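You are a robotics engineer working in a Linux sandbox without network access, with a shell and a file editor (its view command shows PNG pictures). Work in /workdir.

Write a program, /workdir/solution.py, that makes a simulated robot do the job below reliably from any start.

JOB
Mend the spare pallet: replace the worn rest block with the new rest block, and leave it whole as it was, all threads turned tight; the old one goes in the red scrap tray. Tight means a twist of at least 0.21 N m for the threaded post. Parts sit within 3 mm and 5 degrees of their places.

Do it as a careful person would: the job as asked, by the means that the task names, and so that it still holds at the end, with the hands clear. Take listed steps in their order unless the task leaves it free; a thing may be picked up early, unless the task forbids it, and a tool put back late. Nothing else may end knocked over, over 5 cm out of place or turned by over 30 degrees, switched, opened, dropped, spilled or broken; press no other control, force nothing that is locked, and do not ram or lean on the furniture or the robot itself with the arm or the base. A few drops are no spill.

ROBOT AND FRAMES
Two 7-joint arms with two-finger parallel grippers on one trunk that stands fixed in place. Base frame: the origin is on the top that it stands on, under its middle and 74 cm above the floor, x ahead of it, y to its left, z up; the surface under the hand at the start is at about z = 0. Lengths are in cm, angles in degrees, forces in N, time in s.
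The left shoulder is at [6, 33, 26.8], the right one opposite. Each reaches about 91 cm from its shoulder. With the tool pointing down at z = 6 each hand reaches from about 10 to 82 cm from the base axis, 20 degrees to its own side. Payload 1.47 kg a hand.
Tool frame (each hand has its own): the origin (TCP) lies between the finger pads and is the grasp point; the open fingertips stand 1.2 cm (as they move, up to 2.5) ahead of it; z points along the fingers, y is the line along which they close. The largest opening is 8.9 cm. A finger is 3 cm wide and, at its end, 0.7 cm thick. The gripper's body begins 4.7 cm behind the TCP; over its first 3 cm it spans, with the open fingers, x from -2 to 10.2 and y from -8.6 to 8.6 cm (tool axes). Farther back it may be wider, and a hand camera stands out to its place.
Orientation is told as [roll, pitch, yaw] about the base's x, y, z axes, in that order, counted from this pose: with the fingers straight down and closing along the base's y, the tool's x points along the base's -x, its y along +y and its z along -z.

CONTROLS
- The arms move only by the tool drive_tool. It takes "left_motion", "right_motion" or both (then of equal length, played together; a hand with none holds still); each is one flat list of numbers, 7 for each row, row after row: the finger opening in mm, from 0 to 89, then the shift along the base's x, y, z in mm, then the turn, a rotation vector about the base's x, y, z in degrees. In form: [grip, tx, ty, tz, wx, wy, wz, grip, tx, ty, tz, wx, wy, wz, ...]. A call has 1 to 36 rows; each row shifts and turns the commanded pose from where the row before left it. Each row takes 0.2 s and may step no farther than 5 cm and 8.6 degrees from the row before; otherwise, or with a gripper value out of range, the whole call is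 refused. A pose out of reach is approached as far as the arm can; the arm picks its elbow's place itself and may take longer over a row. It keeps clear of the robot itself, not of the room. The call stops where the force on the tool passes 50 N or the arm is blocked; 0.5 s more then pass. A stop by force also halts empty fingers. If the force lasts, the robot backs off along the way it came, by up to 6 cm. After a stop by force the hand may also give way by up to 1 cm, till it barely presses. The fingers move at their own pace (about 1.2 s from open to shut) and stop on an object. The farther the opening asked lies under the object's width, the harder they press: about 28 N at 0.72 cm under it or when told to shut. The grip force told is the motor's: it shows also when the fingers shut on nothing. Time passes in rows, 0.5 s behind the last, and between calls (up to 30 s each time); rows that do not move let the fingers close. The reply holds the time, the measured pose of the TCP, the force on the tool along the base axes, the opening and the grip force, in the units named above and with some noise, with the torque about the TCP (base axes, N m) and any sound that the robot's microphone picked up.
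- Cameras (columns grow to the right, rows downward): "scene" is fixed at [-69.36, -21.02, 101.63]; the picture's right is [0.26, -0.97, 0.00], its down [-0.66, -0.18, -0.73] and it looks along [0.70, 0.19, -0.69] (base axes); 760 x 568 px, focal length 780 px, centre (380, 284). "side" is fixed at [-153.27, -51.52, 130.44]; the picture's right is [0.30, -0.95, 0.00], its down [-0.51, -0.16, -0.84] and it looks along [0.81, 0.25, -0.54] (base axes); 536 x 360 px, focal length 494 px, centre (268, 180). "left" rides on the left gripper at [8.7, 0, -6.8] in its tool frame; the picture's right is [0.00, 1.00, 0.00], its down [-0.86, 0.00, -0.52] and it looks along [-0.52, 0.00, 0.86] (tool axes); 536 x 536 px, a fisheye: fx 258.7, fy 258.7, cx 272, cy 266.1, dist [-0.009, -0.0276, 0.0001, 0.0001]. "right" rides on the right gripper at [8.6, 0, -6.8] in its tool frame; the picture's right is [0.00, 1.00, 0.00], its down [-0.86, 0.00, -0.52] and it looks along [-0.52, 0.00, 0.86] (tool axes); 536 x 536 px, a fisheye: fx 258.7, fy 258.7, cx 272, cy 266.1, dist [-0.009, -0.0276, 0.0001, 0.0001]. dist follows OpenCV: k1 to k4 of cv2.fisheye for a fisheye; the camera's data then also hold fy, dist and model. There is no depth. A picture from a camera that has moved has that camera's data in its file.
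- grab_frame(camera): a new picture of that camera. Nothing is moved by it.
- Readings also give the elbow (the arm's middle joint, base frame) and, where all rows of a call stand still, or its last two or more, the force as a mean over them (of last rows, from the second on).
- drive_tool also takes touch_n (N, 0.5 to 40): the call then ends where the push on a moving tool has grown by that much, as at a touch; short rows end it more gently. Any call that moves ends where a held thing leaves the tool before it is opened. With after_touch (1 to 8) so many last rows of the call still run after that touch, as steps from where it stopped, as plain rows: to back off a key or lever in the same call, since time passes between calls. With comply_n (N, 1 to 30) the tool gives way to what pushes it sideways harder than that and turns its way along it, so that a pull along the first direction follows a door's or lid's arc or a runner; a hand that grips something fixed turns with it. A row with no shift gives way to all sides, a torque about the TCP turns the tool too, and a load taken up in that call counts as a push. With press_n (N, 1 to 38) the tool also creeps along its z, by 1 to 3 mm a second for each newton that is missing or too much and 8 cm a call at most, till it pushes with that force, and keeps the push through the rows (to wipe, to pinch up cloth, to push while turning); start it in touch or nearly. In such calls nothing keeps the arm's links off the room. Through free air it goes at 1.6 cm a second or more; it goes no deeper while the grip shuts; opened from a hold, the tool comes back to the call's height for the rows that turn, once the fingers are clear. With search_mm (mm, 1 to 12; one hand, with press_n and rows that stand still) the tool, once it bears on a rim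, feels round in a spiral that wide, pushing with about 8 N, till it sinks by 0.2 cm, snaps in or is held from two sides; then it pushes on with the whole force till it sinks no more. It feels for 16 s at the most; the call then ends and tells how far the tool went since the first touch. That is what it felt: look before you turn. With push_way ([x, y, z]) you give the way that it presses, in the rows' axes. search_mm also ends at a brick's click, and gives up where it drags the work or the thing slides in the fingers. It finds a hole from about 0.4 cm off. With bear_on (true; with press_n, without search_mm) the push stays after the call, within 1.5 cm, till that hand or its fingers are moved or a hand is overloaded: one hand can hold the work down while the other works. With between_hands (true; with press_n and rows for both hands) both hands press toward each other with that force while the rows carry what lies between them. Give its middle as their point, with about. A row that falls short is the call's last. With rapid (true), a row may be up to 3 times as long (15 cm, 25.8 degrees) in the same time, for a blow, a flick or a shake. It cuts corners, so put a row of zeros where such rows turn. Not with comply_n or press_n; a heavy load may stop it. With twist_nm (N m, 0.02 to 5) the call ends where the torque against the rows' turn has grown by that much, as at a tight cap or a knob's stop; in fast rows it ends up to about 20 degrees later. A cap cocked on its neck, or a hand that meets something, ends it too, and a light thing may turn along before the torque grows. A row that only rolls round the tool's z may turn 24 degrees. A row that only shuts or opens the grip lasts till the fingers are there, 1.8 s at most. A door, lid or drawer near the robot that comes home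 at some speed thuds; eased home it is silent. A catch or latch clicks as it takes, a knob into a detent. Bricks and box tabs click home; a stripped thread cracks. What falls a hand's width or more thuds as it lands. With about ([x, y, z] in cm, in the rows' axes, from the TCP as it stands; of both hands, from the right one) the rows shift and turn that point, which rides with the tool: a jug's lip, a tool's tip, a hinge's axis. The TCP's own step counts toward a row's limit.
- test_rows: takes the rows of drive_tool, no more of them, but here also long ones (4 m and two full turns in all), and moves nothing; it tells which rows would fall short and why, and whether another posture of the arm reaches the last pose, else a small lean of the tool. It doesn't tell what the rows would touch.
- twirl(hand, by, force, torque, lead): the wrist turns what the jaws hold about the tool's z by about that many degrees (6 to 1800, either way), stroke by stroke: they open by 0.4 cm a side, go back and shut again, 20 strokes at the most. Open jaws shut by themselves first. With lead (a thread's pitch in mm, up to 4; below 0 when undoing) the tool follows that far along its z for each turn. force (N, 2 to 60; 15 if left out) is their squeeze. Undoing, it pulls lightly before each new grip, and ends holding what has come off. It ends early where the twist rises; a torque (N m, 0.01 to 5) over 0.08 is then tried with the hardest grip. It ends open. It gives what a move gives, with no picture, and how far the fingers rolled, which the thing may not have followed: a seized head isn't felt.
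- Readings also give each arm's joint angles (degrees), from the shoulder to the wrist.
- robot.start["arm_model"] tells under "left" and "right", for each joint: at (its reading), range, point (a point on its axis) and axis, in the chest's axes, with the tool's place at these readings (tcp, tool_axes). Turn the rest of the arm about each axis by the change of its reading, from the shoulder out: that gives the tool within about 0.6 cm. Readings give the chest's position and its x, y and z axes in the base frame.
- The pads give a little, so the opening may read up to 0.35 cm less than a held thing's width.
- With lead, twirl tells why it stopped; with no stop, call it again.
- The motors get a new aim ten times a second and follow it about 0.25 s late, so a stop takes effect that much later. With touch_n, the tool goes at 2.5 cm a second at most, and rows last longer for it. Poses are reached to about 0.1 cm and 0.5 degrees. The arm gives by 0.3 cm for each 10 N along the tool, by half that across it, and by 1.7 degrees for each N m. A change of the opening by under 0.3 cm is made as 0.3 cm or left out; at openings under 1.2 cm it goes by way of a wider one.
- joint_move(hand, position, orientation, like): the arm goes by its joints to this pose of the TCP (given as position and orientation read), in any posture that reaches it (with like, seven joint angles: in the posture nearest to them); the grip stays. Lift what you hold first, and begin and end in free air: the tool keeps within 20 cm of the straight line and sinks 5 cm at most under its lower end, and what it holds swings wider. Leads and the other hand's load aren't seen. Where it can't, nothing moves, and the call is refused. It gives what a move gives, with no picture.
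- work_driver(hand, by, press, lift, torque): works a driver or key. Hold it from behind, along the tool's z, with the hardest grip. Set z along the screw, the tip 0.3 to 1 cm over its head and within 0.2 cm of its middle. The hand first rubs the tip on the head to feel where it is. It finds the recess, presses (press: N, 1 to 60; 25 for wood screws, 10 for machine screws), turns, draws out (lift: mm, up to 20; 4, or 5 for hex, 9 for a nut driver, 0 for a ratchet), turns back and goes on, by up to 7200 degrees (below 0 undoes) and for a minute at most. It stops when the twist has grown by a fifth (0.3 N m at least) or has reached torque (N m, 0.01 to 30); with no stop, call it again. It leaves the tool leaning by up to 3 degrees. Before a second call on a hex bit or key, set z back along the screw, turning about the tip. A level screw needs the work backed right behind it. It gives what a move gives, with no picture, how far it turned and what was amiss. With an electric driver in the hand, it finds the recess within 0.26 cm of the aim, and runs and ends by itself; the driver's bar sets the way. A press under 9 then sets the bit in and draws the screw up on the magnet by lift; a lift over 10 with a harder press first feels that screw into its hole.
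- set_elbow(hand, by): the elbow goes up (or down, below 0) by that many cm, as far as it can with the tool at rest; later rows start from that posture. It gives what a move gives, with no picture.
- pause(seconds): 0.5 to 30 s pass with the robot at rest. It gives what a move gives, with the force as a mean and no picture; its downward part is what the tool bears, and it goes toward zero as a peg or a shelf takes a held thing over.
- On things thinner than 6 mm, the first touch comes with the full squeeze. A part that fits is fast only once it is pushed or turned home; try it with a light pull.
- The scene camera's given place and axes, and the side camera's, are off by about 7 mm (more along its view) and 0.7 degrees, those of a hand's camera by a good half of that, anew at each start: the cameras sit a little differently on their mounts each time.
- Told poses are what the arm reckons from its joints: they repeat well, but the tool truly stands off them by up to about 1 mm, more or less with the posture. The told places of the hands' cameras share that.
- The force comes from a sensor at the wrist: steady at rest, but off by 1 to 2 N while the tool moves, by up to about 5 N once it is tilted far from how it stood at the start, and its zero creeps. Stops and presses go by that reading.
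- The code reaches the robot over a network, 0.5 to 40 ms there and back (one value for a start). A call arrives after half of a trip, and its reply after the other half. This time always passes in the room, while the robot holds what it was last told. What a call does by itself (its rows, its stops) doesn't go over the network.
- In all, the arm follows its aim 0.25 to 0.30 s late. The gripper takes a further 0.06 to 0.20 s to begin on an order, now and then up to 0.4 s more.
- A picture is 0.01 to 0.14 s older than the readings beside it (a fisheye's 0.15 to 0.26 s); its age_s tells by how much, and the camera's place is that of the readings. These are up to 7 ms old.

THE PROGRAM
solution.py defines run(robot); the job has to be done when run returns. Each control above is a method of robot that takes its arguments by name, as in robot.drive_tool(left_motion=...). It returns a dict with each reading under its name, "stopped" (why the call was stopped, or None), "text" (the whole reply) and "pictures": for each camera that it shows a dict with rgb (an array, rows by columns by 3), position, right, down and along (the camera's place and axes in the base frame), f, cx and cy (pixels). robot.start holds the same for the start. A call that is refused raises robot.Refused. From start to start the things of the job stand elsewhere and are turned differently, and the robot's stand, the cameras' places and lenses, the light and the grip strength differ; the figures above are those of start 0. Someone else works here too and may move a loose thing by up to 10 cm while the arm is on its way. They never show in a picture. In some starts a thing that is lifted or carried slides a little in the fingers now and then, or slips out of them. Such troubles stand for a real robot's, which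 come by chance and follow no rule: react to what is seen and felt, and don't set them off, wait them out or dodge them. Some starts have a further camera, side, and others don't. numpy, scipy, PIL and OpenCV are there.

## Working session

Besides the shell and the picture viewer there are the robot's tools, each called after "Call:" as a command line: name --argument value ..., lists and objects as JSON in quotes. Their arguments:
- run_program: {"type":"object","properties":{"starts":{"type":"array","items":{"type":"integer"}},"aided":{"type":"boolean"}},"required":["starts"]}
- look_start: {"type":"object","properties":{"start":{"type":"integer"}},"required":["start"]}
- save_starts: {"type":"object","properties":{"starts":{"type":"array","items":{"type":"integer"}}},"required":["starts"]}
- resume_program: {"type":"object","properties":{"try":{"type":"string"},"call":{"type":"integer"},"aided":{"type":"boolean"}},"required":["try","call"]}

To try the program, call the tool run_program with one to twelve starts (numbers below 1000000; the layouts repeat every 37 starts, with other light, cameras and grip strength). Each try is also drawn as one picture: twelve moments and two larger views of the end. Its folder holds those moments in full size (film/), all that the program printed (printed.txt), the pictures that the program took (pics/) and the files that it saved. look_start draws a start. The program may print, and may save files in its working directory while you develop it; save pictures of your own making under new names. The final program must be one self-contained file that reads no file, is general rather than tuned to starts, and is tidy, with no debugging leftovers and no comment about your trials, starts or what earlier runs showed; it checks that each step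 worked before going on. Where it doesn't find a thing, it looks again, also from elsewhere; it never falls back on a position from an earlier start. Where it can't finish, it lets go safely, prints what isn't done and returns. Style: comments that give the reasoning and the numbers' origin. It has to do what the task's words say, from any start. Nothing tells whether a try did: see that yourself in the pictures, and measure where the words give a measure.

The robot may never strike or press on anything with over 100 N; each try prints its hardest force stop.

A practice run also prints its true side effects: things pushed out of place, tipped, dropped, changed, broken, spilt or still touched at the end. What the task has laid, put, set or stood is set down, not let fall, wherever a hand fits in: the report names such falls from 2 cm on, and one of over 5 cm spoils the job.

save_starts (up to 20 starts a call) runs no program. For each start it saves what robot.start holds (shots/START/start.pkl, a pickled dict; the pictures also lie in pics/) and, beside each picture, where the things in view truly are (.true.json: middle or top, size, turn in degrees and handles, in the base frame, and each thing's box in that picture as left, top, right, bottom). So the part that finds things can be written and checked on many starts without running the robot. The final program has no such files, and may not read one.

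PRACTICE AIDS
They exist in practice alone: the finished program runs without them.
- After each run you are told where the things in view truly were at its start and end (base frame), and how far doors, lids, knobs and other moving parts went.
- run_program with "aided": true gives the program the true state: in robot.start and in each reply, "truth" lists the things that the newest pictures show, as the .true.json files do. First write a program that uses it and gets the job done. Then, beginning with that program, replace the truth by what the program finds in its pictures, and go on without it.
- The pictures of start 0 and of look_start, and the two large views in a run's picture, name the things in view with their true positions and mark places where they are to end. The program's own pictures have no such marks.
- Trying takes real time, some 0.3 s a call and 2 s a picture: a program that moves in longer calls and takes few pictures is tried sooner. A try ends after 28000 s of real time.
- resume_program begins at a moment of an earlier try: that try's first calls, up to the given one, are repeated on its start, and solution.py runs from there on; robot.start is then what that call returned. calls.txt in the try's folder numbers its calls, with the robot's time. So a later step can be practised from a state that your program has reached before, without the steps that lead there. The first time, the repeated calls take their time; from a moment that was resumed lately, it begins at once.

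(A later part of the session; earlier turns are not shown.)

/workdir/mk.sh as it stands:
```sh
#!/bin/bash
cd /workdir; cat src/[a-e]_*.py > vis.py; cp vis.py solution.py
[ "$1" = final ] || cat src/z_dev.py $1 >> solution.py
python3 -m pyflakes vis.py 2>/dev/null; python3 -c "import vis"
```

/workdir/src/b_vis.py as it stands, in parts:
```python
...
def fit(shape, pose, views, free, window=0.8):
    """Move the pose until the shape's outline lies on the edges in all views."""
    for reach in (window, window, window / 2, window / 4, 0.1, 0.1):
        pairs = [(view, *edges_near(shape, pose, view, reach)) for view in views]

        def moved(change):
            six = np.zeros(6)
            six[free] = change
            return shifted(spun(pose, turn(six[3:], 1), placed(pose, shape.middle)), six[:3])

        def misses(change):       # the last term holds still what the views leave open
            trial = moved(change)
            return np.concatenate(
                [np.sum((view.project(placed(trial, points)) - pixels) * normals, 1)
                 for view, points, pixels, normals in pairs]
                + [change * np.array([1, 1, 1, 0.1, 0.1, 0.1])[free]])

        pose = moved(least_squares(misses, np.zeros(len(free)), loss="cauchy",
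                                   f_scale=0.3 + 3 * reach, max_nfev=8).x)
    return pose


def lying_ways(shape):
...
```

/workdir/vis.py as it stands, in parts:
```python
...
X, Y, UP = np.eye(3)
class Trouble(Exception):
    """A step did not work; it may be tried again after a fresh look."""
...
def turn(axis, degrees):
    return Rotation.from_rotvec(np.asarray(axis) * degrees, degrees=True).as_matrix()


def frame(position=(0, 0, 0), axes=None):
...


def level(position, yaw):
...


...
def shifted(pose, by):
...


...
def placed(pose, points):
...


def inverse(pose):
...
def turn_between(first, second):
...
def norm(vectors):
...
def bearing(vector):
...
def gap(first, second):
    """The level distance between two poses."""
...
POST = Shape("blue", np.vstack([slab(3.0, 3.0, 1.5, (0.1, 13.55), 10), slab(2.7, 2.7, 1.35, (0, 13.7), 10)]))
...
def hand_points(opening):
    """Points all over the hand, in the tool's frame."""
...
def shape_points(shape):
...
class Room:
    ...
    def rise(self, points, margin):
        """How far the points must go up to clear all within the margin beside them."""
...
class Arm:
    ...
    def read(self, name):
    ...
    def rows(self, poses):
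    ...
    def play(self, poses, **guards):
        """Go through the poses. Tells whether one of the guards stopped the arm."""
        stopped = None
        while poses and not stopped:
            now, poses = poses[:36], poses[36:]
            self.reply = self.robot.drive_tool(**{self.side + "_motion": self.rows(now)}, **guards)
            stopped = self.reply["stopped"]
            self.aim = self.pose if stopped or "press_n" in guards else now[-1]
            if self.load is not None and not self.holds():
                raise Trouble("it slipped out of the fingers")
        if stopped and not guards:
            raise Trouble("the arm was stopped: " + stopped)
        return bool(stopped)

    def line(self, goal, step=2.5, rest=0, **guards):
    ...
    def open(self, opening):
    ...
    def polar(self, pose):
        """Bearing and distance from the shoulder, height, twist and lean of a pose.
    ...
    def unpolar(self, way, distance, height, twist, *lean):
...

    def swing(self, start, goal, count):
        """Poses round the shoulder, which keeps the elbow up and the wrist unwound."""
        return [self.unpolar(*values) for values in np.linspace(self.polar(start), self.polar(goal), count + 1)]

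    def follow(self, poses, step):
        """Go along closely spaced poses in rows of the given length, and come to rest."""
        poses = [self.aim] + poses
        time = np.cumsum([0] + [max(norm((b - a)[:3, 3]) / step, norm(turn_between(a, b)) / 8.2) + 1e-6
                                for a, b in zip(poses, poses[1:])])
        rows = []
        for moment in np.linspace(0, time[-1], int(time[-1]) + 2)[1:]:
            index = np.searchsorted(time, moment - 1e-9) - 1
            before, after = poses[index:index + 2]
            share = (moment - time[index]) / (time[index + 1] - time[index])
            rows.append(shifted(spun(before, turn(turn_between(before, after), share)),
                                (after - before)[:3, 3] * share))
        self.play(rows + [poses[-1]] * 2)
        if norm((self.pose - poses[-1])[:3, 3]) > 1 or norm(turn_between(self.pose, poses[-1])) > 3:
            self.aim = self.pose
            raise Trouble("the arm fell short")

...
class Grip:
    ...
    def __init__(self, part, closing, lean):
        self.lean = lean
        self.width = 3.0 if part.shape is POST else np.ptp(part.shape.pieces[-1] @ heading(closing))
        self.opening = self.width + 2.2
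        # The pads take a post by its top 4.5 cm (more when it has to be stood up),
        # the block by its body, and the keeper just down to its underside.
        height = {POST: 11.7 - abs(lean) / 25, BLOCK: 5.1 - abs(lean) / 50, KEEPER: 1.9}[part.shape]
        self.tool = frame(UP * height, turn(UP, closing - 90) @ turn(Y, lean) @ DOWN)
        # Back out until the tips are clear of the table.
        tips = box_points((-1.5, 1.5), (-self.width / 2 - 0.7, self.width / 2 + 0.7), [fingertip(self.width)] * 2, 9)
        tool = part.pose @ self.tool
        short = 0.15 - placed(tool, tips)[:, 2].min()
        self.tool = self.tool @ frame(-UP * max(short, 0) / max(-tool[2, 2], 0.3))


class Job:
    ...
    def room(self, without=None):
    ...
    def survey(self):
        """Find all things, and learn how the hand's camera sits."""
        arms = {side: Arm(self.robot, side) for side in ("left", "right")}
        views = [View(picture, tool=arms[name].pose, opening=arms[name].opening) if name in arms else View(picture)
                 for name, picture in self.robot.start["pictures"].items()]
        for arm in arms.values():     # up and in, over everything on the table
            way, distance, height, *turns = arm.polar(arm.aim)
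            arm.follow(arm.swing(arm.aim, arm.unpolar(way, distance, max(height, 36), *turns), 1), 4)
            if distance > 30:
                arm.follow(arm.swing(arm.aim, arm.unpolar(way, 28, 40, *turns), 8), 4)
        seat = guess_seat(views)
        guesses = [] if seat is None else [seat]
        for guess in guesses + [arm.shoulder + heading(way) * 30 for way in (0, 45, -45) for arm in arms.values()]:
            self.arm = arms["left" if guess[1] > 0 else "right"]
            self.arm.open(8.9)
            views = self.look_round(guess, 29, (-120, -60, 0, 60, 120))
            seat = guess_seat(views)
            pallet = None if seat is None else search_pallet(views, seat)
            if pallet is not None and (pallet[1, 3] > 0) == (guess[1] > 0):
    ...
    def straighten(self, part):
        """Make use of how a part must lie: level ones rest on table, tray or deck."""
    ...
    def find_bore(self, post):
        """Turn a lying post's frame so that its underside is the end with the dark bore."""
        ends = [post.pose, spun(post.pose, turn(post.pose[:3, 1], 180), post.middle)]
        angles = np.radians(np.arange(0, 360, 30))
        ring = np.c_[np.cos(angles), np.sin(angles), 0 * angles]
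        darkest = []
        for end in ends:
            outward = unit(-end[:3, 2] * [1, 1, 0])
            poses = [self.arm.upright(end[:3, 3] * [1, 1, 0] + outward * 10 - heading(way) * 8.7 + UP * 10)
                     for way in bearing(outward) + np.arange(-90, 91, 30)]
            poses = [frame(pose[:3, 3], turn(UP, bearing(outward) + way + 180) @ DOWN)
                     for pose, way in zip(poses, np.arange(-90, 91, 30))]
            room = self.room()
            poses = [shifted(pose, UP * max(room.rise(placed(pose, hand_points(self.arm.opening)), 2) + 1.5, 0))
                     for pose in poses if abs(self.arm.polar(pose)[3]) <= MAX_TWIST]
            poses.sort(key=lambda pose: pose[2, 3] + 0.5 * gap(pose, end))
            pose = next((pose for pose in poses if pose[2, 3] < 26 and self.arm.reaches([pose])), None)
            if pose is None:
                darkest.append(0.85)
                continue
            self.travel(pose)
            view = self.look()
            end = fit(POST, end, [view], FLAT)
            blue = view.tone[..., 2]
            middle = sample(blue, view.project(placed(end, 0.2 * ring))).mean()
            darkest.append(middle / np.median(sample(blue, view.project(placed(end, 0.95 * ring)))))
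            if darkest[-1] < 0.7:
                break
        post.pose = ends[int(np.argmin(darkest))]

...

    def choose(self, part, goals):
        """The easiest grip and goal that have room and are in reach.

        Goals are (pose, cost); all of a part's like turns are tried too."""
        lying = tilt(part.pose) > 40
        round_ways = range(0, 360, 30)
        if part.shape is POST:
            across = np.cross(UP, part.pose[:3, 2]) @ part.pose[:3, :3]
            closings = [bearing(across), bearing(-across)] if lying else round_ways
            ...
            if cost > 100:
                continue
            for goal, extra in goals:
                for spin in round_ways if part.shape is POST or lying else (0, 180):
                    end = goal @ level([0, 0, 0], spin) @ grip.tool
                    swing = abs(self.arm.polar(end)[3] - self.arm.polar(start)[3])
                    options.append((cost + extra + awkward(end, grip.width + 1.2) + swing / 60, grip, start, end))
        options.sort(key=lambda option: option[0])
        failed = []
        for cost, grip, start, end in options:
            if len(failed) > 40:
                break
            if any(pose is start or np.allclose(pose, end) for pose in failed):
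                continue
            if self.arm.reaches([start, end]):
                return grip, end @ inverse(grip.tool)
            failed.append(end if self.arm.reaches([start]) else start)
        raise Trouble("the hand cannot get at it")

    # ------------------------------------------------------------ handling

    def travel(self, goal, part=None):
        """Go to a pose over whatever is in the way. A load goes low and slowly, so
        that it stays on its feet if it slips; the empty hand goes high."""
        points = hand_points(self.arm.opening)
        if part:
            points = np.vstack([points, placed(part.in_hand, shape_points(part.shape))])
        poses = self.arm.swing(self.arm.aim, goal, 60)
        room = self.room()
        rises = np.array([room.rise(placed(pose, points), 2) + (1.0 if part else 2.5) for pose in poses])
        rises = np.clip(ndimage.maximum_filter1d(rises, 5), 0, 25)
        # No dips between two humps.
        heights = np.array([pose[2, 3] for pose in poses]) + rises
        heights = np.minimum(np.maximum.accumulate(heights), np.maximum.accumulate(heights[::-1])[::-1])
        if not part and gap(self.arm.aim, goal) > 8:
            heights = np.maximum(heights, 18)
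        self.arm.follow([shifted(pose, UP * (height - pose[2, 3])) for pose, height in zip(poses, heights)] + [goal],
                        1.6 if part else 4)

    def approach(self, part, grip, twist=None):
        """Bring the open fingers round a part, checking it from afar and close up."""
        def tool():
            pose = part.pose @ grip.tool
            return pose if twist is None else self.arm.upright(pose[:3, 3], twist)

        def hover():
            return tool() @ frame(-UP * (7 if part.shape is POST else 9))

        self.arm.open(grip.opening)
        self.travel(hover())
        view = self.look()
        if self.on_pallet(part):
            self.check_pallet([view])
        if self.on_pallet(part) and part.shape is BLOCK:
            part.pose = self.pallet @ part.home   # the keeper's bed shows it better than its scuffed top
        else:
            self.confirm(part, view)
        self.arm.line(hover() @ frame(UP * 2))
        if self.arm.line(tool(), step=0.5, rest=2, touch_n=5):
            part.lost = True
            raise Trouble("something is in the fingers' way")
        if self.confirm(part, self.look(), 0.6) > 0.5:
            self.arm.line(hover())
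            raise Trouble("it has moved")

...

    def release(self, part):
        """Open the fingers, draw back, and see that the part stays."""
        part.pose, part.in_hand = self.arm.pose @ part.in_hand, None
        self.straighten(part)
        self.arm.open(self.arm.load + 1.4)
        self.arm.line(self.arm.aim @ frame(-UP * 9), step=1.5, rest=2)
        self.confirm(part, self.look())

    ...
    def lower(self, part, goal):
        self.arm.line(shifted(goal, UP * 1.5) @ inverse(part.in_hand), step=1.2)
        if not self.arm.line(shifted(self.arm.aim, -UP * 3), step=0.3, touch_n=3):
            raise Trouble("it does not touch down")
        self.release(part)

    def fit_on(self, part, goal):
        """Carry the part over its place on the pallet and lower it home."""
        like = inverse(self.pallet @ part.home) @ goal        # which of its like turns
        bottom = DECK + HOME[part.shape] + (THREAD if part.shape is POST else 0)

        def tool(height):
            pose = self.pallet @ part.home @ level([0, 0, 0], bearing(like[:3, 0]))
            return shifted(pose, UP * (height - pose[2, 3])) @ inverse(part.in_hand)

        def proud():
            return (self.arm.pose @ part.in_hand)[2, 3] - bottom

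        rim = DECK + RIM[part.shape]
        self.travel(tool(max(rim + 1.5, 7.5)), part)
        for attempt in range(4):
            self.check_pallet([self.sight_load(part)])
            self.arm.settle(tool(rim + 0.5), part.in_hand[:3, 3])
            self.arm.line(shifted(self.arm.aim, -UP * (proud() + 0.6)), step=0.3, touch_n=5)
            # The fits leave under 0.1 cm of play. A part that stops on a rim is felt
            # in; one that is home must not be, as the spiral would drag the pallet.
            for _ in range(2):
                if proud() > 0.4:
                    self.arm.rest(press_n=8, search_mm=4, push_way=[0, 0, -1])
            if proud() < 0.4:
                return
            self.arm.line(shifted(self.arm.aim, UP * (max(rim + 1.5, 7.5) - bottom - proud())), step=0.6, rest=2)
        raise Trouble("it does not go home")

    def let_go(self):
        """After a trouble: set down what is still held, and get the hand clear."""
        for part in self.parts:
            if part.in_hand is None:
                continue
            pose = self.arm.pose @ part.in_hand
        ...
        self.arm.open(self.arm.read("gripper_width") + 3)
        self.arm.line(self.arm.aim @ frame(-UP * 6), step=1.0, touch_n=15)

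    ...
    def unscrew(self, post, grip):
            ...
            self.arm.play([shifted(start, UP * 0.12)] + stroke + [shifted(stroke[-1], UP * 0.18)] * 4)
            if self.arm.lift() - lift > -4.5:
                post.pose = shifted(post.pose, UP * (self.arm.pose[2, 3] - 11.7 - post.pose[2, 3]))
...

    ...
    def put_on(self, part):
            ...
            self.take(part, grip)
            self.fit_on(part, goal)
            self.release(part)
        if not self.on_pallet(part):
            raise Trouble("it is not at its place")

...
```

View /workdir/v/blocks.png

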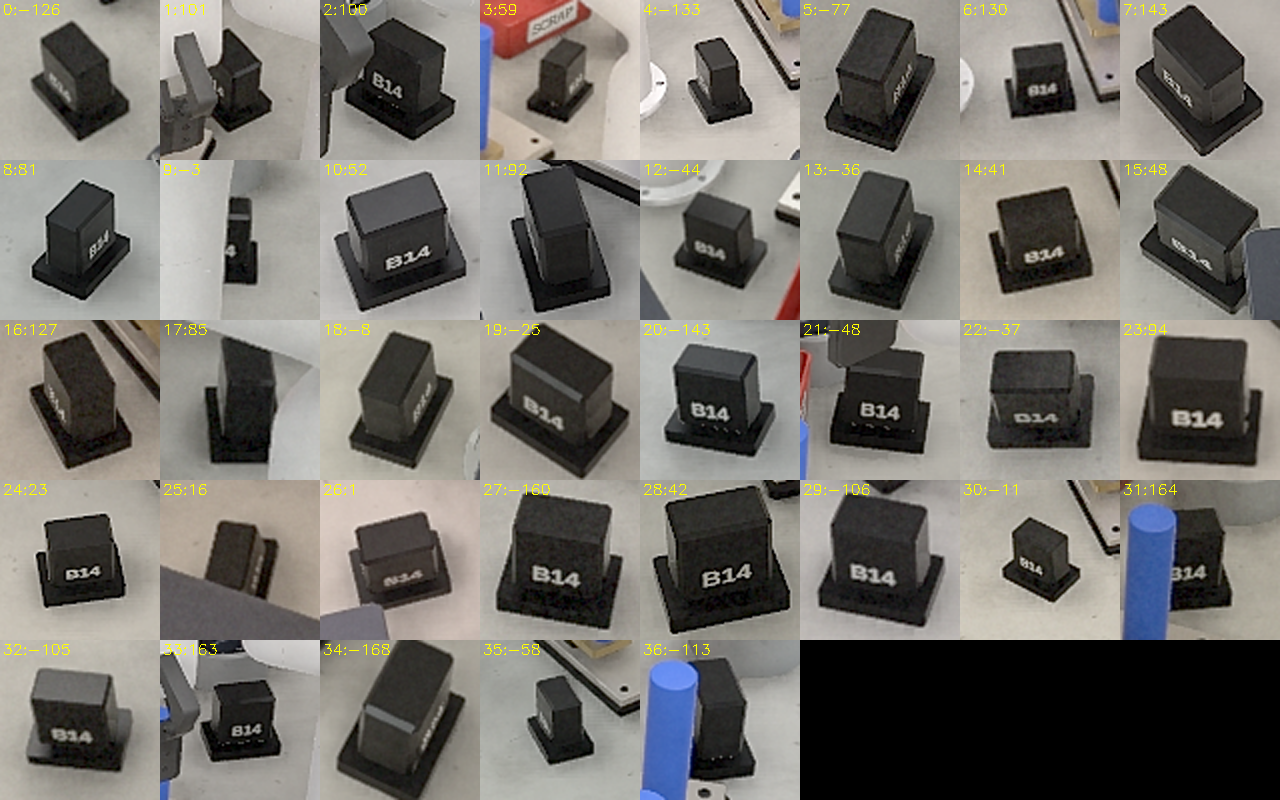

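```bash
cd /workdir && cat > ed.py <<'E'
def sub(f,a,b):
    f='src/'+f+'.py'; s=open(f).read(); assert s.count(a)==1,(f,a[:80],s.count(a)); open(f,'w').write(s.replace(a,b))
def between(f,a,b,new):
    "replace from the start of a up to the start of b"
    f='src/'+f+'.py'; s=open(f).read(); assert s.count(a)==1,(a,s.count(a)); i=s.index(a); j=s.index(b,i+1) if b else len(s); open(f,'w').write(s[:i]+new+s[j:])
E
python3 - <<'E'
from ed import *
sub('a_head','''    return Rotation.from_rotvec(np.asarray(axis) * degrees, degrees=True).as_matrix()''','''    return cv2.Rodrigues(np.radians(np.asarray(axis, float) * degrees))[0]''')
sub('b_vis','''    """Move the pose until the shape's outline lies on the edges in all views."""
''','''    """Move the pose until the shape's outline lies on the edges in all views."""
    first = pose
''')
sub('b_vis','''max_nfev=8).x)
    return pose''','''max_nfev=8).x)
    if shape is POST:             # nothing shows how it is turned about its axis
        pose = pose @ level([0, 0, 0], bearing(first[:3, 0] @ pose[:3, :3]))
    return pose''')
sub('d_arm','''            self.aim = self.pose if stopped or "press_n" in guards else now[-1]
''','''            # The next rows start where the last ones aimed, unless the arm did not get there.
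            short = norm((self.pose - now[-1])[:3, 3]) > 1 or norm(turn_between(self.pose, now[-1])) > 4
            self.aim = self.pose if stopped or short or "press_n" in guards else now[-1]
''')
between('d_arm','    def swing(self','    def follow(','''    def swing(self, *corners):
        """Closely spaced poses through polar corners. Going round the shoulder like
        this keeps the elbow up and the wrist unwound."""
        poses = [self.unpolar(*corners[0])]
        for start, goal in zip(corners, corners[1:]):
            # Fine enough that no point of the hand jumps more than about 2 cm.
            count = int(np.max(np.abs(goal - start) / [3, 2, 3, 10, 5, 5])) + 1
            poses += [self.unpolar(*values) for values in np.linspace(start, goal, count + 1)[1:]]
        return poses

''')
between('d_arm','''        if norm((self.pose - poses[-1])''',None,'''        if norm((self.aim - poses[-1])[:3, 3]) > 0.5 or norm(turn_between(self.aim, poses[-1])) > 2:
            raise Trouble("the arm fell short")

    def reaches(self, *routes):
        """Whether the arm can go along these routes in turn. A call takes 36 rows."""
        poses = []
        for route in routes:
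            picks = np.unique(np.linspace(0, len(route) - 2, 36 // len(routes) - 1).round().astype(int))
            poses += [route[index] for index in picks] + route[-1:]
        return "short" not in self.robot.test_rows(**{self.side + "_motion": self.rows(poses)})["text"]
''')
sub('e_job','''            way, distance, height, *turns = arm.polar(arm.aim)
            arm.follow(arm.swing(arm.aim, arm.unpolar(way, distance, max(height, 36), *turns), 1), 4)
            if distance > 30:
                arm.follow(arm.swing(arm.aim, arm.unpolar(way, 28, 40, *turns), 8), 4)
''','''            way, distance, height, *turns = arm.polar(arm.aim)
            arm.follow(arm.swing(arm.polar(arm.aim), np.array([way, distance, max(height, 36), *turns]),
                                 np.array([way, min(distance, 28), 40, *turns])), 4)
''')
between('e_job','    def travel(self','    def approach(','''    def travel(self, goal, part=None):
        """Go to a pose. A load goes slowly, so that it stays on its feet if it slips."""
        points = hand_points(self.arm.opening)
        if part:
            points = np.vstack([points, placed(part.in_hand, shape_points(part.shape))])
        for route in self.routes(self.room(), self.arm.aim, goal, points, bool(part))[:12]:
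            if self.arm.reaches(route):
                return self.arm.follow(route, 1.6 if part else 4)
        raise Trouble("the arm finds no way there")

''')
sub('e_job','''    def choose(self, part, goals):''','''    def routes(self, room, start, goal, points, loaded):
        """Ways for the hand (with its points) from pose to pose over whatever is
        in between, the lowest and shortest first. They differ in which of swinging,
        reaching out and twisting comes first. A load goes just over things, so that
        it cannot fall far; the empty hand goes higher."""
        first, last = self.arm.polar(start), self.arm.polar(goal)
        found = []
        for way, out, twist in itertools.product((0.5, 0, 1), repeat=3):
            poses = self.arm.swing(first, first + (last - first) * [way, out, 0.5, twist, 0.5, 0.5], last)
            hands = np.array([placed(pose, points) for pose in poses])
            rises = room.rise(hands, 2)
            beside = rises > 22           # too high to go over, so it has to go close by
            rises = np.where(beside, room.rise(hands, 0), rises) + (1.0 if loaded else 2.5)
            own = np.array([pose[2, 3] for pose in poses])
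            heights = own + np.clip(ndimage.maximum_filter1d(rises, 3), 0, 22)
            # No dips between two humps.
            heights = np.minimum(np.maximum.accumulate(heights), np.maximum.accumulate(heights[::-1])[::-1])
            if not loaded and gap(start, goal) > 8:
                heights = np.maximum(heights, 18)
            cost = heights.max() + heights.mean() + 0.2 * len(poses) + 10 * beside.mean() + 100 * (rises.max() > 25)
            found.append((cost, [shifted(pose, UP * rise) for pose, rise in zip(poses, heights - own)] + [goal]))
        return [route for _, route in sorted(found, key=lambda pair: pair[0])]

    def choose(self, part, goals):''')
between('e_job','''        failed = []
''','''    # ------------------------------------------------------------ handling''','''        hand, ways_in = hand_points(self.arm.opening), {}
        failures = 0
        for _, grip, start, end in options:
            if grip not in ways_in:
                routes = self.routes(self.room(), self.arm.aim, start @ frame(-UP * 9), hand, False)
                ways_in[grip] = next((route + [start] for route in routes[:3]
                                      if self.arm.reaches(route + [start])), None)
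            if ways_in[grip] is None:
                continue
            load = np.vstack([hand, placed(inverse(grip.tool), shape_points(part.shape))])
            routes = self.routes(room, start, end, load, True)
            if any(self.arm.reaches(ways_in[grip], route) for route in routes[:3]):
                return grip, end @ inverse(grip.tool)
            failures += 1
            if failures > 20:
                break
        raise Trouble("the hand cannot get at it")

''')
sub('e_job','''            pose = next((pose for pose in poses if pose[2, 3] < 26 and self.arm.reaches([pose])), None)
''','''            pose = next((pose for pose in poses if pose[2, 3] < 26 and self.arm.reaches(
                self.routes(room, self.arm.aim, pose, hand_points(self.arm.opening), False)[0])), None)
''')
sub('e_job','KEEPER: 1.9}','KEEPER: 2.15}')
sub('e_job','''    def release(self, part):
        """Open the fingers, draw back, and see that the part stays."""
        part.pose, part.in_hand = self.arm.pose @ part.in_hand, None
        self.straighten(part)
''','''    def release(self, part, height):
        """Open the fingers, draw back, and see that the part stays at that height."""
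        pose, part.in_hand = self.arm.pose @ part.in_hand, None
        part.pose = level([*pose[:2, 3], height], bearing(pose[:3, 0]))
''')
sub('e_job','''            raise Trouble("it does not touch down")
        self.release(part)''','''            raise Trouble("it does not touch down")
        self.release(part, goal[2, 3])''')
sub('e_job','''            if proud() < 0.4:
                return
''','''            if proud() < 0.4:
                return self.release(part, bottom)
''')
sub('e_job','''            self.fit_on(part, goal)
            self.release(part)
''','''            self.fit_on(part, goal)
''')
sub('e_job','''        self.arm.line(self.arm.aim @ frame(-UP * 6), step=1.0, touch_n=15)''','''        if self.arm.aim[2, 3] < 24:
            self.arm.line(self.arm.aim @ frame(-UP * 6), step=1.0, touch_n=15)''')
sub('e_job','- lift > -4.5','- lift > -3.8')
E
./mk.sh && echo ok
```

```text
ok
```

Call:
run_program --starts '[2,5]' --aided true

```text
start 2: the program ran to its end; ended at 699 s after 487 calls; force stops 0; side effects: none; picture: runs/018_start2/film.png
truly, at the start (base frame, cm): new rest block middle [1.7, 11.8, 3.3], turned 100.0 degrees; keeper plate middle [27.0, 22.5, 4.1], turned -135.0 degrees; threaded post middle [31.3, 26.7, 11.5], turned -135.0 degrees; threaded post middle [22.8, 18.2, 11.5], turned -135.0 degrees; worn rest block middle [27.0, 22.5, 5.7], turned -135.0 degrees; red scrap tray top [16.0, -8.1, 0.4], turned -106.0 degrees; post stand middle [37.3, 44.5, 1.5], turned -166.0 degrees; spare pallet middle [30.7, 18.8, 3.0], turned -135.0 degrees
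truly, at the end (base frame, cm): new rest block middle [27.0, 22.5, 5.7], turned -135.0 degrees; keeper plate middle [27.0, 22.5, 4.4], turned -135.0 degrees; threaded post middle [31.2, 26.7, 11.4], turned -163.0 degrees; threaded post middle [12.2, 18.5, 3.0], turned 30.0 degrees; worn rest block middle [15.8, -8.2, 3.7], turned 134.0 degrees; red scrap tray top [16.0, -8.1, 0.4], turned -106.0 degrees; spare pallet middle [30.7, 18.8, 3.0], turned -135.0 degrees; scrap tray middle [16.0, -8.1, 2.5], turned -106.0 degrees
Trouble to screw post 1 on tight: it is not tight
Trouble to screw post 1 on tight: it is not tight
Trouble to screw post 2 on tight: it is not where it was
Trouble to screw post 2 on tight: the fingers did not close on it
Trouble to screw post 2 on tight: it is not where it was
Trouble to screw post 2 on tight: the hand cannot get at it
Trouble to screw post 2 on tight: the hand cannot get at it
Trouble to screw post 2 on tight: the hand cannot get at it
Trouble to screw post 2 on tight: the hand cannot get at it
Not done: screw post 2 on tight, and all after it (screw post 2 on tight: the hand cannot get at it).

start 5: the program ran to its end; ended at 130 s after 109 calls; force stops 0; side effects: none; picture: runs/018_start5/film.png
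truly, at the start (base frame, cm): new rest block middle [28.9, -39.8, 3.3], turned -77.0 degrees; keeper plate middle [27.0, -22.5, 4.1], turned -45.0 degrees; threaded post middle [22.8, -18.2, 11.5], turned -45.0 degrees; threaded post middle [31.3, -26.7, 11.5], turned -45.0 degrees; worn rest block middle [27.0, -22.5, 5.7], turned -45.0 degrees; red scrap tray top [53.6, -39.4, 0.4], turned -62.0 degrees; leaflet middle [59.7, 2.0, 13.3], turned -45.0 degrees; spare pallet middle [30.7, -18.8, 3.0], turned -45.0 degrees; scrap tray middle [53.6, -39.4, 2.5], turned -62.0 degrees; post stand middle [13.3, -5.6, 1.5], turned -51.0 degrees
truly, at the end (base frame, cm): new rest block middle [28.9, -39.8, 3.3], turned -77.0 degrees; keeper plate middle [27.0, -22.5, 4.1], turned -45.0 degrees; threaded post middle [23.1, 5.5, 6.9], turned 0.0 degrees; threaded post middle [31.2, -26.7, 11.5], turned -45.0 degrees; worn rest block middle [27.0, -22.5, 5.7], turned -45.0 degrees; red scrap tray top [53.6, -39.4, 0.4], turned -62.0 degrees; post stand middle [13.3, -5.6, 1.5], turned -51.0 degrees; spare pallet middle [30.7, -18.8, 3.0], turned -45.0 degrees; leaflet middle [59.7, 2.0, 13.3], turned -45.0 degrees
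Trouble to take post 2 off: the hand cannot get at it
Trouble to take post 2 off: the hand cannot get at it
Trouble to take post 2 off: the hand cannot get at it
Trouble to take post 2 off: the hand cannot get at it
Trouble to take post 2 off: the hand cannot get at it
Trouble to take post 2 off: the hand cannot get at it
Trouble to take post 2 off: the hand cannot get at it
Not done: take post 2 off, and all after it (take post 2 off: the hand cannot get at it).
```

```bash
cd /workdir && grep -n "attempt" runs/018_start2/log.txt | grep '>' | cut -c1-80; awk '/attempt put the new block/,/attempt screw post 1/' runs/018_start2/log.txt | grep -v test_rows | sed -e 's/ q \[[^]]*\]//; s/, / /g; s/  */ /g' | cut -c1-150
```

```text
26:> attempt take post 1 off  <post [31.08 26.67  4.6 ]y-134.9t0.0>
98:< attempt <post [25.82 46.36  0.  ]y-149.8t0.0> = None  
99:> attempt take post 2 off  <post [22.6  18.18  4.6 ]y-134.9t0.0>
170:< attempt <post [32.66 -2.78  0.  ]y120.3t0.0> = None  
171:> attempt take the keeper plate off  <keeper plate [26.84 22.43  3.6 ]y-134.
202:< attempt <keeper plate [49.66 39.54  0.  ]y-90.4t0.0> = None  
203:> attempt put the worn block in the tray  <worn block [26.84 22.43  2.4 ]y-1
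233:< attempt <worn block [15.73 -8.31  0.4 ]y134.2t0.0> = None  
234:> attempt put the new block on  <new block [ 1.75 11.75  0.  ]y99.4t0.0>
271:< attempt <new block [26.74 22.42  2.4 ]y-134.8t0.0> = None  
272:> attempt put the keeper plate back  <keeper plate [49.66 39.54  0.  ]y-90.4
307:< attempt <keeper plate [26.96 22.44  3.6 ]y-135.0t0.0> = None  
308:> attempt screw post 1 on tight  <post [25.82 46.36  0.  ]y-149.8t0.0>
542:< attempt <post [31.09 26.63  4.54]y165.2t0.0> = None  cpu2.6
543:> attempt screw post 2 on tight  <post [32.66 -2.78  0.  ]y120.3t0.0>
> attempt put the new block on <new block [ 1.75 11.75 0. ]y99.4t0.0>
< choose <new block [ 1.75 11.75 0. ]y99.4t0.0> = (<grip w3.4 lean0 [0. 0. 5.1]> [26.84 22.43 2.4 ]y-134.9t0.0) 
> take <new block [ 1.75 11.75 0. ]y99.4t0.0> <grip w3.4 lean0 [0. 0. 5.1]>
 #171 t265.1 n1 [15.74 -8.21 14.53] [-0.2 -0.5 134.4] F [-0.31 0.31 -0.49] T 0.0 w 5.57 0.1 
 #173 t271.9 n31 [1.65 11.79 14.12] [0.0 -0.1 -80.5] F [-0.28 -0.53 -0.45] T 0.01 w 5.57 0.1 
 #174 picture
< confirm <new block [ 1.53 11.76 0. ]y99.6t0.0> = 0.22 
 #175 t272.8 n1 [1.43 11.82 12.13] [0.0 -0.1 -80.4] F [-0.2 -0.4 0.1] T 0.01 w 5.57 0.1 
 #176 t276.7 n17 touch_n=5 [1.44 11.78 5.06] [0.0 -0.1 -80.4] F [-0.26 0.08 0.22] T 0.01 w 5.52 0.1 
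 #177 picture
< confirm <new block [ 1.55 11.75 0. ]y99.9t0.0> = 0.03 
 #178 t278.5 n3 [1.44 11.77 5.07] [0.0 -0.1 -80.4] F [-0.17 0.06 0.65] T 0.0 w 3.4 25.6 
 #179 t279.9 n4 touch_n=12 [1.44 11.86 6.6] [0.0 -0.1 -80.4] F [-0.2 0.3 -2.4] T 0.0 w 3.4 25.1 
< take <new block [ 1.55 11.75 0. ]y99.9t0.0 hand [-0.03 0.11 5.07]y-0.3t179.9> = None 
> fit_on <new block [ 1.55 11.75 0. ]y99.9t0.0 hand [-0.03 0.11 5.07]y-0.3t179.9> [26.84 22.43 2.4 ]y-134.9t0.0
 #181 t286.3 n29 [26.77 22.34 12.55] [0.1 0.0 44.8] F [-0.25 0.16 -1.94] T 0.0 w 3.4 25.5 
 #182 picture
< sight_load <new block [ 1.55 11.75 0. ]y99.9t0.0 hand [0.19 0.12 5. ]y-0.0t179.9> = view 
< fit_pallet = [26.78 22.44 2.4 ]y-135.0t0.0 
< check_pallet = None pallet [26.84 22.43 2.4 ]y-134.9t0.0 
 #183 t287.4 n2 [26.96 22.49 9.65] [0.1 0.0 44.9] F [-0.4 -0.1 -1.5] T 0.0 w 3.4 24.9 
 #184 t288.5 n3 [26.97 22.5 8.88] [0.0 0.0 44.9] F [-0.3 -0.4 -1.8] T 0.0 w 3.4 25.1 
 #185 t290.1 n5 [27.02 22.43 8.9] [0.0 0.0 45.4] F [-0.3 -0.3 -1.7] T 0.0 w 3.4 25.1 
 #186 t291.6 n5 [27.07 22.53 8.9] [0.1 0.0 44.9] F [-0.1 -0.3 -1.4] T 0.0 w 3.4 25.4 
 #187 t292.9 n8 touch_n=5 [27.11 22.52 8.47] [0.1 0.0 44.8] F [0.0 0.1 -1.9] T 0.01 w 3.4 25.1 STOP row 4 (left hand): the force on the tool changed b
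 #188 t298.4 n3 press_n=8 search_mm=4 push_way=[0 0 -1] [26.89 22.44 7.5] [-0.4 -0.1 45.3] F [-0.71 -0.13 4.55] T -0.02 w 3.4 25.7 STOP row 3 (left ha
> release <new block [ 1.55 11.75 0. ]y99.9t0.0 hand [0.19 0.12 5. ]y-0.0t179.9> 2.40
 #189 t299.6 n1 [26.89 22.44 7.49] [-0.4 -0.1 45.3] F [-0.23 -0.37 -0.01] T 0.0 w 4.76 0.0 
 #190 t301.9 n9 [26.8 22.47 16.5] [-0.4 -0.1 45.3] F [0.11 -0.28 0.53] T 0.0 w 4.76 0.1 
 #191 picture
< confirm <new block [26.74 22.42 2.4 ]y-134.8t0.0> = 0.06 
< release <new block [26.74 22.42 2.4 ]y-134.8t0.0> = None 
< fit_on <new block [26.74 22.42 2.4 ]y-134.8t0.0> = None 
< attempt <new block [26.74 22.42 2.4 ]y-134.8t0.0> = None 
> attempt put the keeper plate back <keeper plate [49.66 39.54 0. ]y-90.4t0.0>
< choose <keeper plate [49.66 39.54 0. ]y-90.4t0.0> = (<grip w5.4 lean0 [0. 0. 2.37]> [26.84 22.43 3.6 ]y-134.9t0.0) 
> take <keeper plate [49.66 39.54 0. ]y-90.4t0.0> <grip w5.4 lean0 [0. 0. 2.37]>
 #194 t303.5 n1 [26.8 22.47 16.49] [-0.4 -0.1 45.3] F [0.35 -0.37 0.39] T 0.0 w 7.57 0.0 
 #196 t310.6 n32 [49.62 39.48 11.32] [0.3 -0.1 -90.5] F [0.2 0.15 -0.18] T 0.01 w 7.57 0.0 
 #197 picture
< confirm <keeper plate [49.65 39.49 0. ]y-90.5t0.0> = 0.06 
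 #198 t311.4 n1 [49.65 39.46 9.35] [0.3 -0.1 -90.6] F [-0.6 0.3 0.4] T 0.0 w 7.57 0.0 
 #199 t315.1 n16 touch_n=5 [49.6 39.47 2.37] [0.3 -0.1 -90.5] F [-0.16 -0.17 0.48] T 0.0 w 7.57 0.0 
 #200 picture
< confirm <keeper plate [49.68 39.49 0. ]y-90.5t0.0> = 0.03 
 #201 t317.2 n3 [49.59 39.46 2.42] [0.3 -0.1 -90.5] F [-0.1 -0.09 1.41] T 0.02 w 5.41 28.1 
 #202 t318.5 n4 touch_n=12 [49.63 39.43 3.88] [0.3 -0.1 -90.5] F [-0.2 0.0 -1.6] T 0.0 w 5.41 27.8 
< take <keeper plate [49.68 39.49 0. ]y-90.5t0.0 hand [0.03 0.07 2.42]y180.0t179.7> = None 
> fit_on <keeper plate [49.68 39.49 0. ]y-90.5t0.0 hand [0.03 0.07 2.42]y180.0t179.7> [26.84 22.43 3.6 ]y-134.9t0.0
 #204 t323.7 n23 [26.7 22.45 12.93] [0.6 0.0 -135.0] F [-0.18 -0.35 -1.77] T 0.01 w 5.41 27.8 
 #205 picture
< sight_load <keeper plate [49.68 39.49 0. ]y-90.5t0.0 hand [-0.08 -0.04 2.43]y-180.0t179.7> = view 
< fit_pallet = [26.85 22.39 2.4 ]y-134.9t0.0 
< check_pallet = None pallet [26.84 22.43 2.4 ]y-134.9t0.0 
 #206 t324.6 n1 [26.84 22.46 12.78] [0.6 0.0 -135.0] F [-0.5 -0.5 -1.4] T 0.0 w 5.41 27.9 
 #207 t325.7 n3 [26.85 22.45 11.96] [0.6 0.0 -135.0] F [-0.5 0.1 -1.5] T 0.0 w 5.41 27.2 
 #208 t327.3 n5 [26.95 22.44 11.9] [0.1 -0.1 -135.0] F [-0.1 -0.4 -1.7] T 0.0 w 5.41 27.8 
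 #209 t332.3 n22 touch_n=5 [26.95 22.42 6.01] [0.0 -0.1 -135.0] F [-0.8 -0.2 -1.4] T 0.01 w 5.41 27.8 STOP row 22 (left hand): the force on the tool c
> release <keeper plate [49.68 39.49 0. ]y-90.5t0.0 hand [-0.08 -0.04 2.43]y-180.0t179.7> 3.60
 #210 t333.5 n1 [26.98 22.4 6.02] [0.1 -0.1 -135.0] F [-0.55 -0.35 0.03] T 0.0 w 6.76 0.1 
 #211 t335.8 n9 [26.97 22.41 15.08] [0.1 -0.1 -135.0] F [-0.58 -0.24 0.43] T 0.0 w 6.76 0.1 
 #212 picture
< confirm <keeper plate [26.96 22.44 3.6 ]y-135.0t0.0> = 0.11 
< release <keeper plate [26.96 22.44 3.6 ]y-135.0t0.0> = None 
< fit_on <keeper plate [26.96 22.44 3.6 ]y-135.0t0.0> = None 
< attempt <keeper plate [26.96 22.44 3.6 ]y-135.0t0.0> = None 
> attempt screw post 1 on tight <post [25.82 46.36 0. ]y-149.8t0.0>
```

```bash
cd /workdir && grep test_rows runs/018_start5/log.txt | cut -c1-220 | sed -n '1,16p'; grep -B8 "attempt take post 2" runs/018_start5/log.txt | cut -c1-200
```

```text
  #4 test_rows every row is in reach
  #7 test_rows every row is in reach
  #10 test_rows every row is in reach
  #13 test_rows every row is in reach
  #16 test_rows every row is in reach
  #19 test_rows every row is in reach
  #20 test_rows every row is in reach
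  #22 test_rows every row is in reach
  #68 test_rows every row is in reach
  #75 test_rows right hand would fall short: row 1, 2, 3, 4, 5 (row 1: the arm would meet the other arm; short by 1.7 cm and 0.0 degrees; another posture of the arm reaches the last pose)
  #76 test_rows right hand would fall short: row 1, 2, 3, 4, 5 (row 1: the arm would meet the other arm; short by 1.7 cm and 0.0 degrees; another posture of the arm reaches the last pose)
  #77 test_rows right hand would fall short: row 1, 2, 3, 4, 5, 6, 7, 8, 9, 10, 11 (row 1: the arm would meet the other arm; short by 1.7 cm and 0.0 degrees; another posture of the arm reaches the last pose)
  #80 test_rows right hand would fall short: row 1, 2, 3, 4 (row 1: the arm would meet the other arm; short by 1.2 cm and 0.0 degrees; another posture of the arm reaches the last pose)
  #81 test_rows right hand would fall short: row 1, 2, 3, 4 (row 1: the arm would meet the other arm; short by 1.2 cm and 0.0 degrees; another posture of the arm reaches the last pose)
  #82 test_rows right hand would fall short: row 1, 2, 3, 4, 5, 6, 7, 8, 9, 10, 11 (row 1: the arm would meet the other arm; short by 1.2 cm and 0.0 degrees; another posture of the arm reaches the last pose)
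  #85 test_rows right hand would fall short: row 1, 2, 3, 4 (row 1: the arm would meet the other arm; short by 1.2 cm and 0.0 degrees; another posture of the arm reaches the last pose)
> release <post [ 22.7  -18.32   5.68]y-45.0t0.0 hand [ 0.   -0.09 11.7 ]y-143.6t179.8> 0.00
  #72 t116.7 n1 [22.99, 5.52, 11.92] [0.2, -0.1, -83.7] F [0.12, 0.04, 0.13] T -0.01 w 4.35 0.1 q [52, 0, 14, 136, 0, 44, -30] 
  #73 t118.0 n8 [23.0, 5.56, 16.84] [0.2, 0.0, -83.7] F [0.1, 0.2, -0.2] T -0.02 w 4.35 0.0 q [52, -5, 14, 133, 1, 52, -31] 
  #74 picture
< confirm <post [23.06  5.44  0.  ]y-120.1t0.0> = 0.13  
< release <post [23.06  5.44  0.  ]y-120.1t0.0> = None  
< set_down <post [23.06  5.44  0.  ]y-120.1t0.0> = None  
< attempt <post [23.06  5.44  0.  ]y-120.1t0.0> = None  
> attempt take post 2 off  <post [ 31.17 -26.76   4.6 ]y-45.0t0.0>
--
  #105 test_rows right hand would fall short: row 1, 2, 3, 4 (row 1: the arm would meet the other arm; short by 1.2 cm and 0.0 degrees; another posture of the arm reaches the last pose)
  #106 test_rows right hand would fall short: row 1, 2, 3, 4 (row 1: the arm would meet the other arm; short by 1.2 cm and 0.0 degrees; another posture of the arm reaches the last pose)
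  #107 test_rows right hand would fall short: row 1, 2, 3, 4 (row 1: the arm would meet the other arm; short by 1.2 cm and 0.0 degrees; another posture of the arm reaches the last pose)
!! choose the hand cannot get at it
> let_go
  #108 t129.5 n1 [22.97, 5.55, 16.81] [0.2, -0.1, -83.7] F [0.19, 0.1, -0.12] T -0.01 w 8.84 0.1 q [52, -5, 14, 133, 1, 52, -31] 
  #109 t130.3 n6 touch_n=15 [22.96, 5.55, 16.81] [0.2, -0.1, -83.7] F [0.2, 0.2, 0.0] T -0.01 w 8.84 0.0 q [52, -5, 14, 133, 1, 52, -31] 
< let_go = None  
!! attempt take post 2 off: the hand cannot get at it
```

```bash
cd /workdir && head -4 runs/018_start5/log.txt | cut -c1-200; awk '/attempt screw post 1/,/attempt screw post 2/' runs/018_start2/log.txt | grep -v test_rows | sed -e 's/ q \[[^]]*\]//; s/, / /g; s/  */ /g' | cut -c1-140 | grep -v ' n1 .* w 4\.[12]' | sed -n '1,75p'
```

```text
> survey
  #1 t3.0 n11 [27.02, 14.54, 40.02] [0.0, 0.0, 0.0] F [-0.5, 0.54, 0.03] T 0.0 w 8.87 0.0 q [28, -37, 8, 120, 5, 96, -145] 
  #2 t4.5 n5 [29.47, -48.26, 40.0] [0.0, 0.0, 0.0] F [-0.43, 0.36, -0.18] T -0.01 w 8.87 0.1 q [-59, -38, 15, 120, 10, 97, 135] 
  #3 t5.3 n1 [29.47, -48.26, 39.98] [0.0, 0.0, 0.0] F [0.01, 0.06, -0.18] T -0.01 w 8.87 0.0 q [-59, -38, 15, 120, 10, 97, 135] 
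> attempt screw post 1 on tight <post [25.82 46.36 0. ]y-149.8t0.0>
< choose <post [25.82 46.36 0. ]y-149.8t0.0> = (<grip w3.0 lean0 [ 0. 0. 11.7]> [31.08 26.67 4.6 ]y165.1t0.0) 
> take <post [25.82 46.36 0. ]y-149.8t0.0> <grip w3.0 lean0 [ 0. 0. 11.7]>
 #215 t337.6 n1 [26.97 22.41 15.06] [0.1 -0.1 -135.0] F [-0.38 -0.35 0.24] T 0.0 w 5.15 0.1 
 #217 t340.2 n10 [25.78 46.36 18.77] [0.2 -0.1 -149.6] F [-0.63 0.1 -0.18] T -0.01 w 5.15 0.2 
 #218 picture
< confirm <post [25.84 46.31 0. ]y-149.8t0.0> = 0.05 
 #219 t341.1 n1 [25.78 46.29 16.73] [0.2 -0.1 -149.6] F [-0.7 -0.2 0.3] T 0.0 w 5.15 0.1 
 #220 t344.0 n12 touch_n=5 [25.85 46.33 11.72] [0.2 -0.1 -149.6] F [-0.43 -0.23 0.1] T 0.01 w 5.15 0.0 
 #221 picture
< confirm <post [25.87 46.35 0. ]y-149.8t0.0> = 0.05 
 #222 t346.1 n3 [25.85 46.33 11.73] [0.2 -0.1 -149.6] F [-0.44 -0.26 0.23] T 0.0 w 2.92 24.8 
 #223 t347.4 n4 touch_n=12 [25.87 46.25 13.27] [0.2 -0.1 -149.7] F [-0.2 -0.2 -0.9] T 0.0 w 2.92 25.3 
< take <post [25.87 46.35 0. ]y-149.8t0.0 hand [ 0.05 -0.05 11.73]y-179.8t179.8> = None 
> fit_on <post [25.87 46.35 0. ]y-149.8t0.0 hand [ 0.05 -0.05 11.73]y-179.8t179.8> [31.08 26.67 4.6 ]y165.1t0.0
 #225 t351.7 n18 [31.01 26.68 19.25] [0.5 -0.2 165.4] F [-0.39 -0.42 -1.23] T 0.0 w 2.92 25.8 
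 #226 picture
< sight_load <post [25.87 46.35 0. ]y-149.8t0.0 hand [ 0.07 0.11 11.71]y-179.8t179.7> = view 
< fit_pallet = [26.82 22.38 2.4 ]y-134.9t0.0 
< check_pallet = None pallet [26.84 22.43 2.4 ]y-134.9t0.0 
 #227 t352.5 n1 [31.12 26.81 19.08] [0.6 -0.2 165.4] F [-0.4 0.0 -0.7] T 0.0 w 2.92 25.4 
 #228 t353.7 n3 [31.06 26.82 18.26] [0.6 -0.2 165.4] F [-0.5 -0.5 -1.3] T 0.01 w 2.92 25.5 
 #229 t355.2 n5 [31.08 26.82 18.17] [-0.1 -0.5 165.4] F [-0.4 -0.6 -1.4] T 0.0 w 2.92 24.8 
 #230 t356.8 n5 [31.1 26.76 18.26] [0.1 0.0 165.4] F [-0.6 -0.4 -1.2] T 0.0 w 2.92 25.6 
 #231 t358.6 n7 touch_n=5 [31.07 26.77 16.85] [0.1 -0.1 165.4] F [-1.0 -0.3 0.3] T 0.0 w 2.92 25.1 STOP row 7 (left hand): the force on the 
> release <post [25.87 46.35 0. ]y-149.8t0.0 hand [ 0.07 0.11 11.71]y-179.8t179.7> 5.16
 #232 t359.8 n1 [31.13 26.85 16.86] [0.1 -0.1 165.4] F [-0.95 -0.54 -0.15] T 0.0 w 4.37 0.0 
 #233 t362.1 n9 [31.11 26.83 25.91] [0.1 0.0 165.4] F [-0.52 -0.03 -0.04] T 0.0 w 4.37 0.1 
 #234 picture
< confirm <post [31.04 26.65 5.16]y165.2t0.0> = 0.05 
< release <post [31.04 26.65 5.16]y165.2t0.0> = None 
< fit_on <post [31.04 26.65 5.16]y165.2t0.0> = None 
 #235 t363.2 n1 [31.11 26.83 25.9] [0.1 -0.1 165.4] F [-0.35 -0.07 -0.27] T 0.01 w 5.15 0.0 
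 #237 t367.6 n19 [31.11 26.73 23.91] [-0.1 0.1 -64.5] F [-0.17 -0.39 0.12] T 0.0 w 5.15 0.1 
 #238 picture
< fit_pallet = [26.78 22.44 2.4 ]y-135.0t0.0 
< check_pallet = None pallet [26.84 22.43 2.4 ]y-134.9t0.0 
< confirm <post [31.05 26.68 5.16]y165.2t0.0> = 0.04 
 #239 t368.4 n1 [31.09 26.76 21.86] [-0.1 0.1 -64.6] F [-0.5 -0.4 0.1] T 0.0 w 5.15 0.0 
 #240 t371.6 n13 touch_n=5 [31.08 26.77 16.98] [-0.1 0.1 -64.6] F [-0.68 -0.44 -0.17] T 0.01 w 5.15 0.1 
 #241 picture
< confirm <post [31.1 26.67 5.16]y165.2t0.0> = 0.05 
> screw_in <post [31.1 26.67 5.16]y165.2t0.0>
 #242 t372.4 n1 [31.15 26.77 17.78] [0.1 0.0 -64.1] F [-0.3 -0.1 -0.2] T 0.0 w 5.15 0.1 
 #243 t373.6 n3 [31.14 26.75 16.93] [0.0 0.0 -64.1] F [-0.3 -0.3 -0.2] T 0.0 w 5.15 0.1 
 #244 t375.1 n5 [31.03 26.65 16.86] [0.0 0.0 -64.1] F [-0.5 -0.2 -0.1] T 0.0 w 5.15 0.0 
 #245 t376.7 n5 [31.16 26.71 16.85] [0.0 0.0 -64.1] F [-0.7 0.0 0.2] T 0.0 w 5.15 0.0 
 #248 t379.5 n3 [31.16 26.72 16.85] [0.0 0.0 -64.3] F [-0.65 -0.06 0.26] T 0.01 w 4.16 0.1 
 #249 t381.0 n3 [31.21 26.74 16.86] [0.2 0.0 -64.3] F [0.91 0.51 0.01] T 0.03 w 2.92 25.1 
 #250 t384.1 n12 twist_nm=0.1 [31.19 26.71 16.76] [-0.1 0.0 35.6] F [1.6 -0.8 0.0] T 0.03 w 2.92 24.9 
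 #252 t388.0 n12 [31.1 26.68 16.76] [0.0 0.3 -64.3] F [-0.7 -0.5 -0.2] T 0.0 w 4.16 0.1 
 #253 t389.1 n3 [31.1 26.69 16.77] [0.0 0.3 -64.6] F [-0.79 -0.52 -0.11] T 0.0 w 4.16 0.0 
 #254 t390.9 n3 [31.2 26.73 16.8] [0.2 0.2 -64.6] F [1.46 0.89 -0.27] T 0.0 w 2.97 24.8 
 #255 t394.6 n12 twist_nm=0.1 [31.2 26.74 16.68] [-0.2 -0.1 35.4] F [2.5 -2.8 0.0] T 0.02 w 2.97 26.0 
 #257 t398.9 n12 [31.09 26.72 16.66] [-0.1 0.1 -64.1] F [-0.7 -0.3 0.1] T 0.0 w 4.16 0.0 
 #258 t400.1 n3 [31.09 26.72 16.66] [-0.1 0.1 -64.4] F [-0.67 -0.36 0.06] T 0.01 w 4.16 0.1 
 #259 t401.6 n3 [31.19 26.73 16.71] [0.0 0.0 -64.4] F [0.59 0.49 0.07] T 0.0 w 2.92 24.7 
 #260 t406.3 n12 twist_nm=0.1 [31.16 26.71 16.59] [-0.1 0.1 35.6] F [-0.2 -0.8 3.2] T 0.03 w 2.92 25.0 
 #262 t410.4 n12 [31.13 26.7 16.5] [-0.1 0.0 -64.3] F [-0.8 -0.3 -0.1] T 0.0 w 4.16 0.2 
 #263 t411.5 n3 [31.12 26.7 16.5] [-0.1 0.0 -64.6] F [-0.78 -0.36 -0.05] T 0.01 w 4.16 0.0 
 #264 t413.3 n3 [31.2 26.74 16.51] [0.1 -0.1 -64.6] F [1.23 1.03 -0.29] T 0.01 w 2.97 25.4 
 #265 t416.2 n12 twist_nm=0.1 [31.18 26.7 16.4] [-0.1 -0.1 35.8] F [0.0 -0.6 0.0] T -0.03 w 2.97 25.9 
 #267 t420.3 n12 [31.11 26.74 16.41] [-0.1 0.1 -64.2] F [-0.8 -0.3 0.0] T 0.0 w 4.16 0.1 
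 #268 t421.4 n3 [31.12 26.73 16.4] [-0.1 0.1 -64.5] F [-0.9 -0.19 0.02] T 0.0 w 4.16 0.1 
 #269 t423.2 n3 [31.19 26.78 16.41] [0.0 0.1 -64.5] F [1.12 0.95 -0.19] T -0.01 w 2.92 24.9 
 #270 t427.4 n12 twist_nm=0.1 [31.17 26.68 16.31] [0.0 0.0 35.7] F [-0.1 -0.9 0.4] T -0.04 w 2.92 25.1 
 #272 t431.6 n12 [31.08 26.72 16.22] [0.0 0.1 -64.1] F [-0.4 -0.5 -0.3] T 0.0 w 4.16 0.1 
 #273 t432.7 n3 [31.12 26.7 16.27] [0.0 0.0 -64.4] F [-0.38 -0.52 -0.42] T 0.0 w 4.16 0.0 
 #274 t434.2 n3 [31.22 26.7 16.27] [0.1 0.0 -64.4] F [1.17 0.75 -0.39] T 0.01 w 2.97 25.2 
 #275 t437.6 n12 twist_nm=0.1 [31.18 26.7 16.17] [0.0 -0.3 35.5] F [-1.5 3.9 1.2] T 0.02 w 2.97 25.1 
 #277 t442.7 n12 [31.11 26.73 16.11] [0.0 0.3 -64.4] F [-1.1 -0.3 -0.6] T 0.01 w 4.16 0.2 
 #278 t443.9 n3 [31.1 26.73 16.09] [0.0 0.3 -64.4] F [-1.18 -0.39 -0.57] T 0.0 w 4.16 0.0 
 #279 t445.6 n3 [31.18 26.75 16.22] [0.1 0.2 -64.4] F [0.99 0.85 -0.46] T 0.0 w 2.97 24.6 
 #280 t447.4 n12 twist_nm=0.1 [31.25 26.74 16.19] [0.1 0.4 -156.0] F [-0.4 -0.2 -0.1] T -0.04 w 2.97 24.4 STOP row 5 (left hand): the torque
 #283 t450.2 n3 [31.25 26.74 16.19] [0.1 0.4 -148.7] F [-0.66 -0.4 -0.13] T 0.0 w 4.16 0.0 
```

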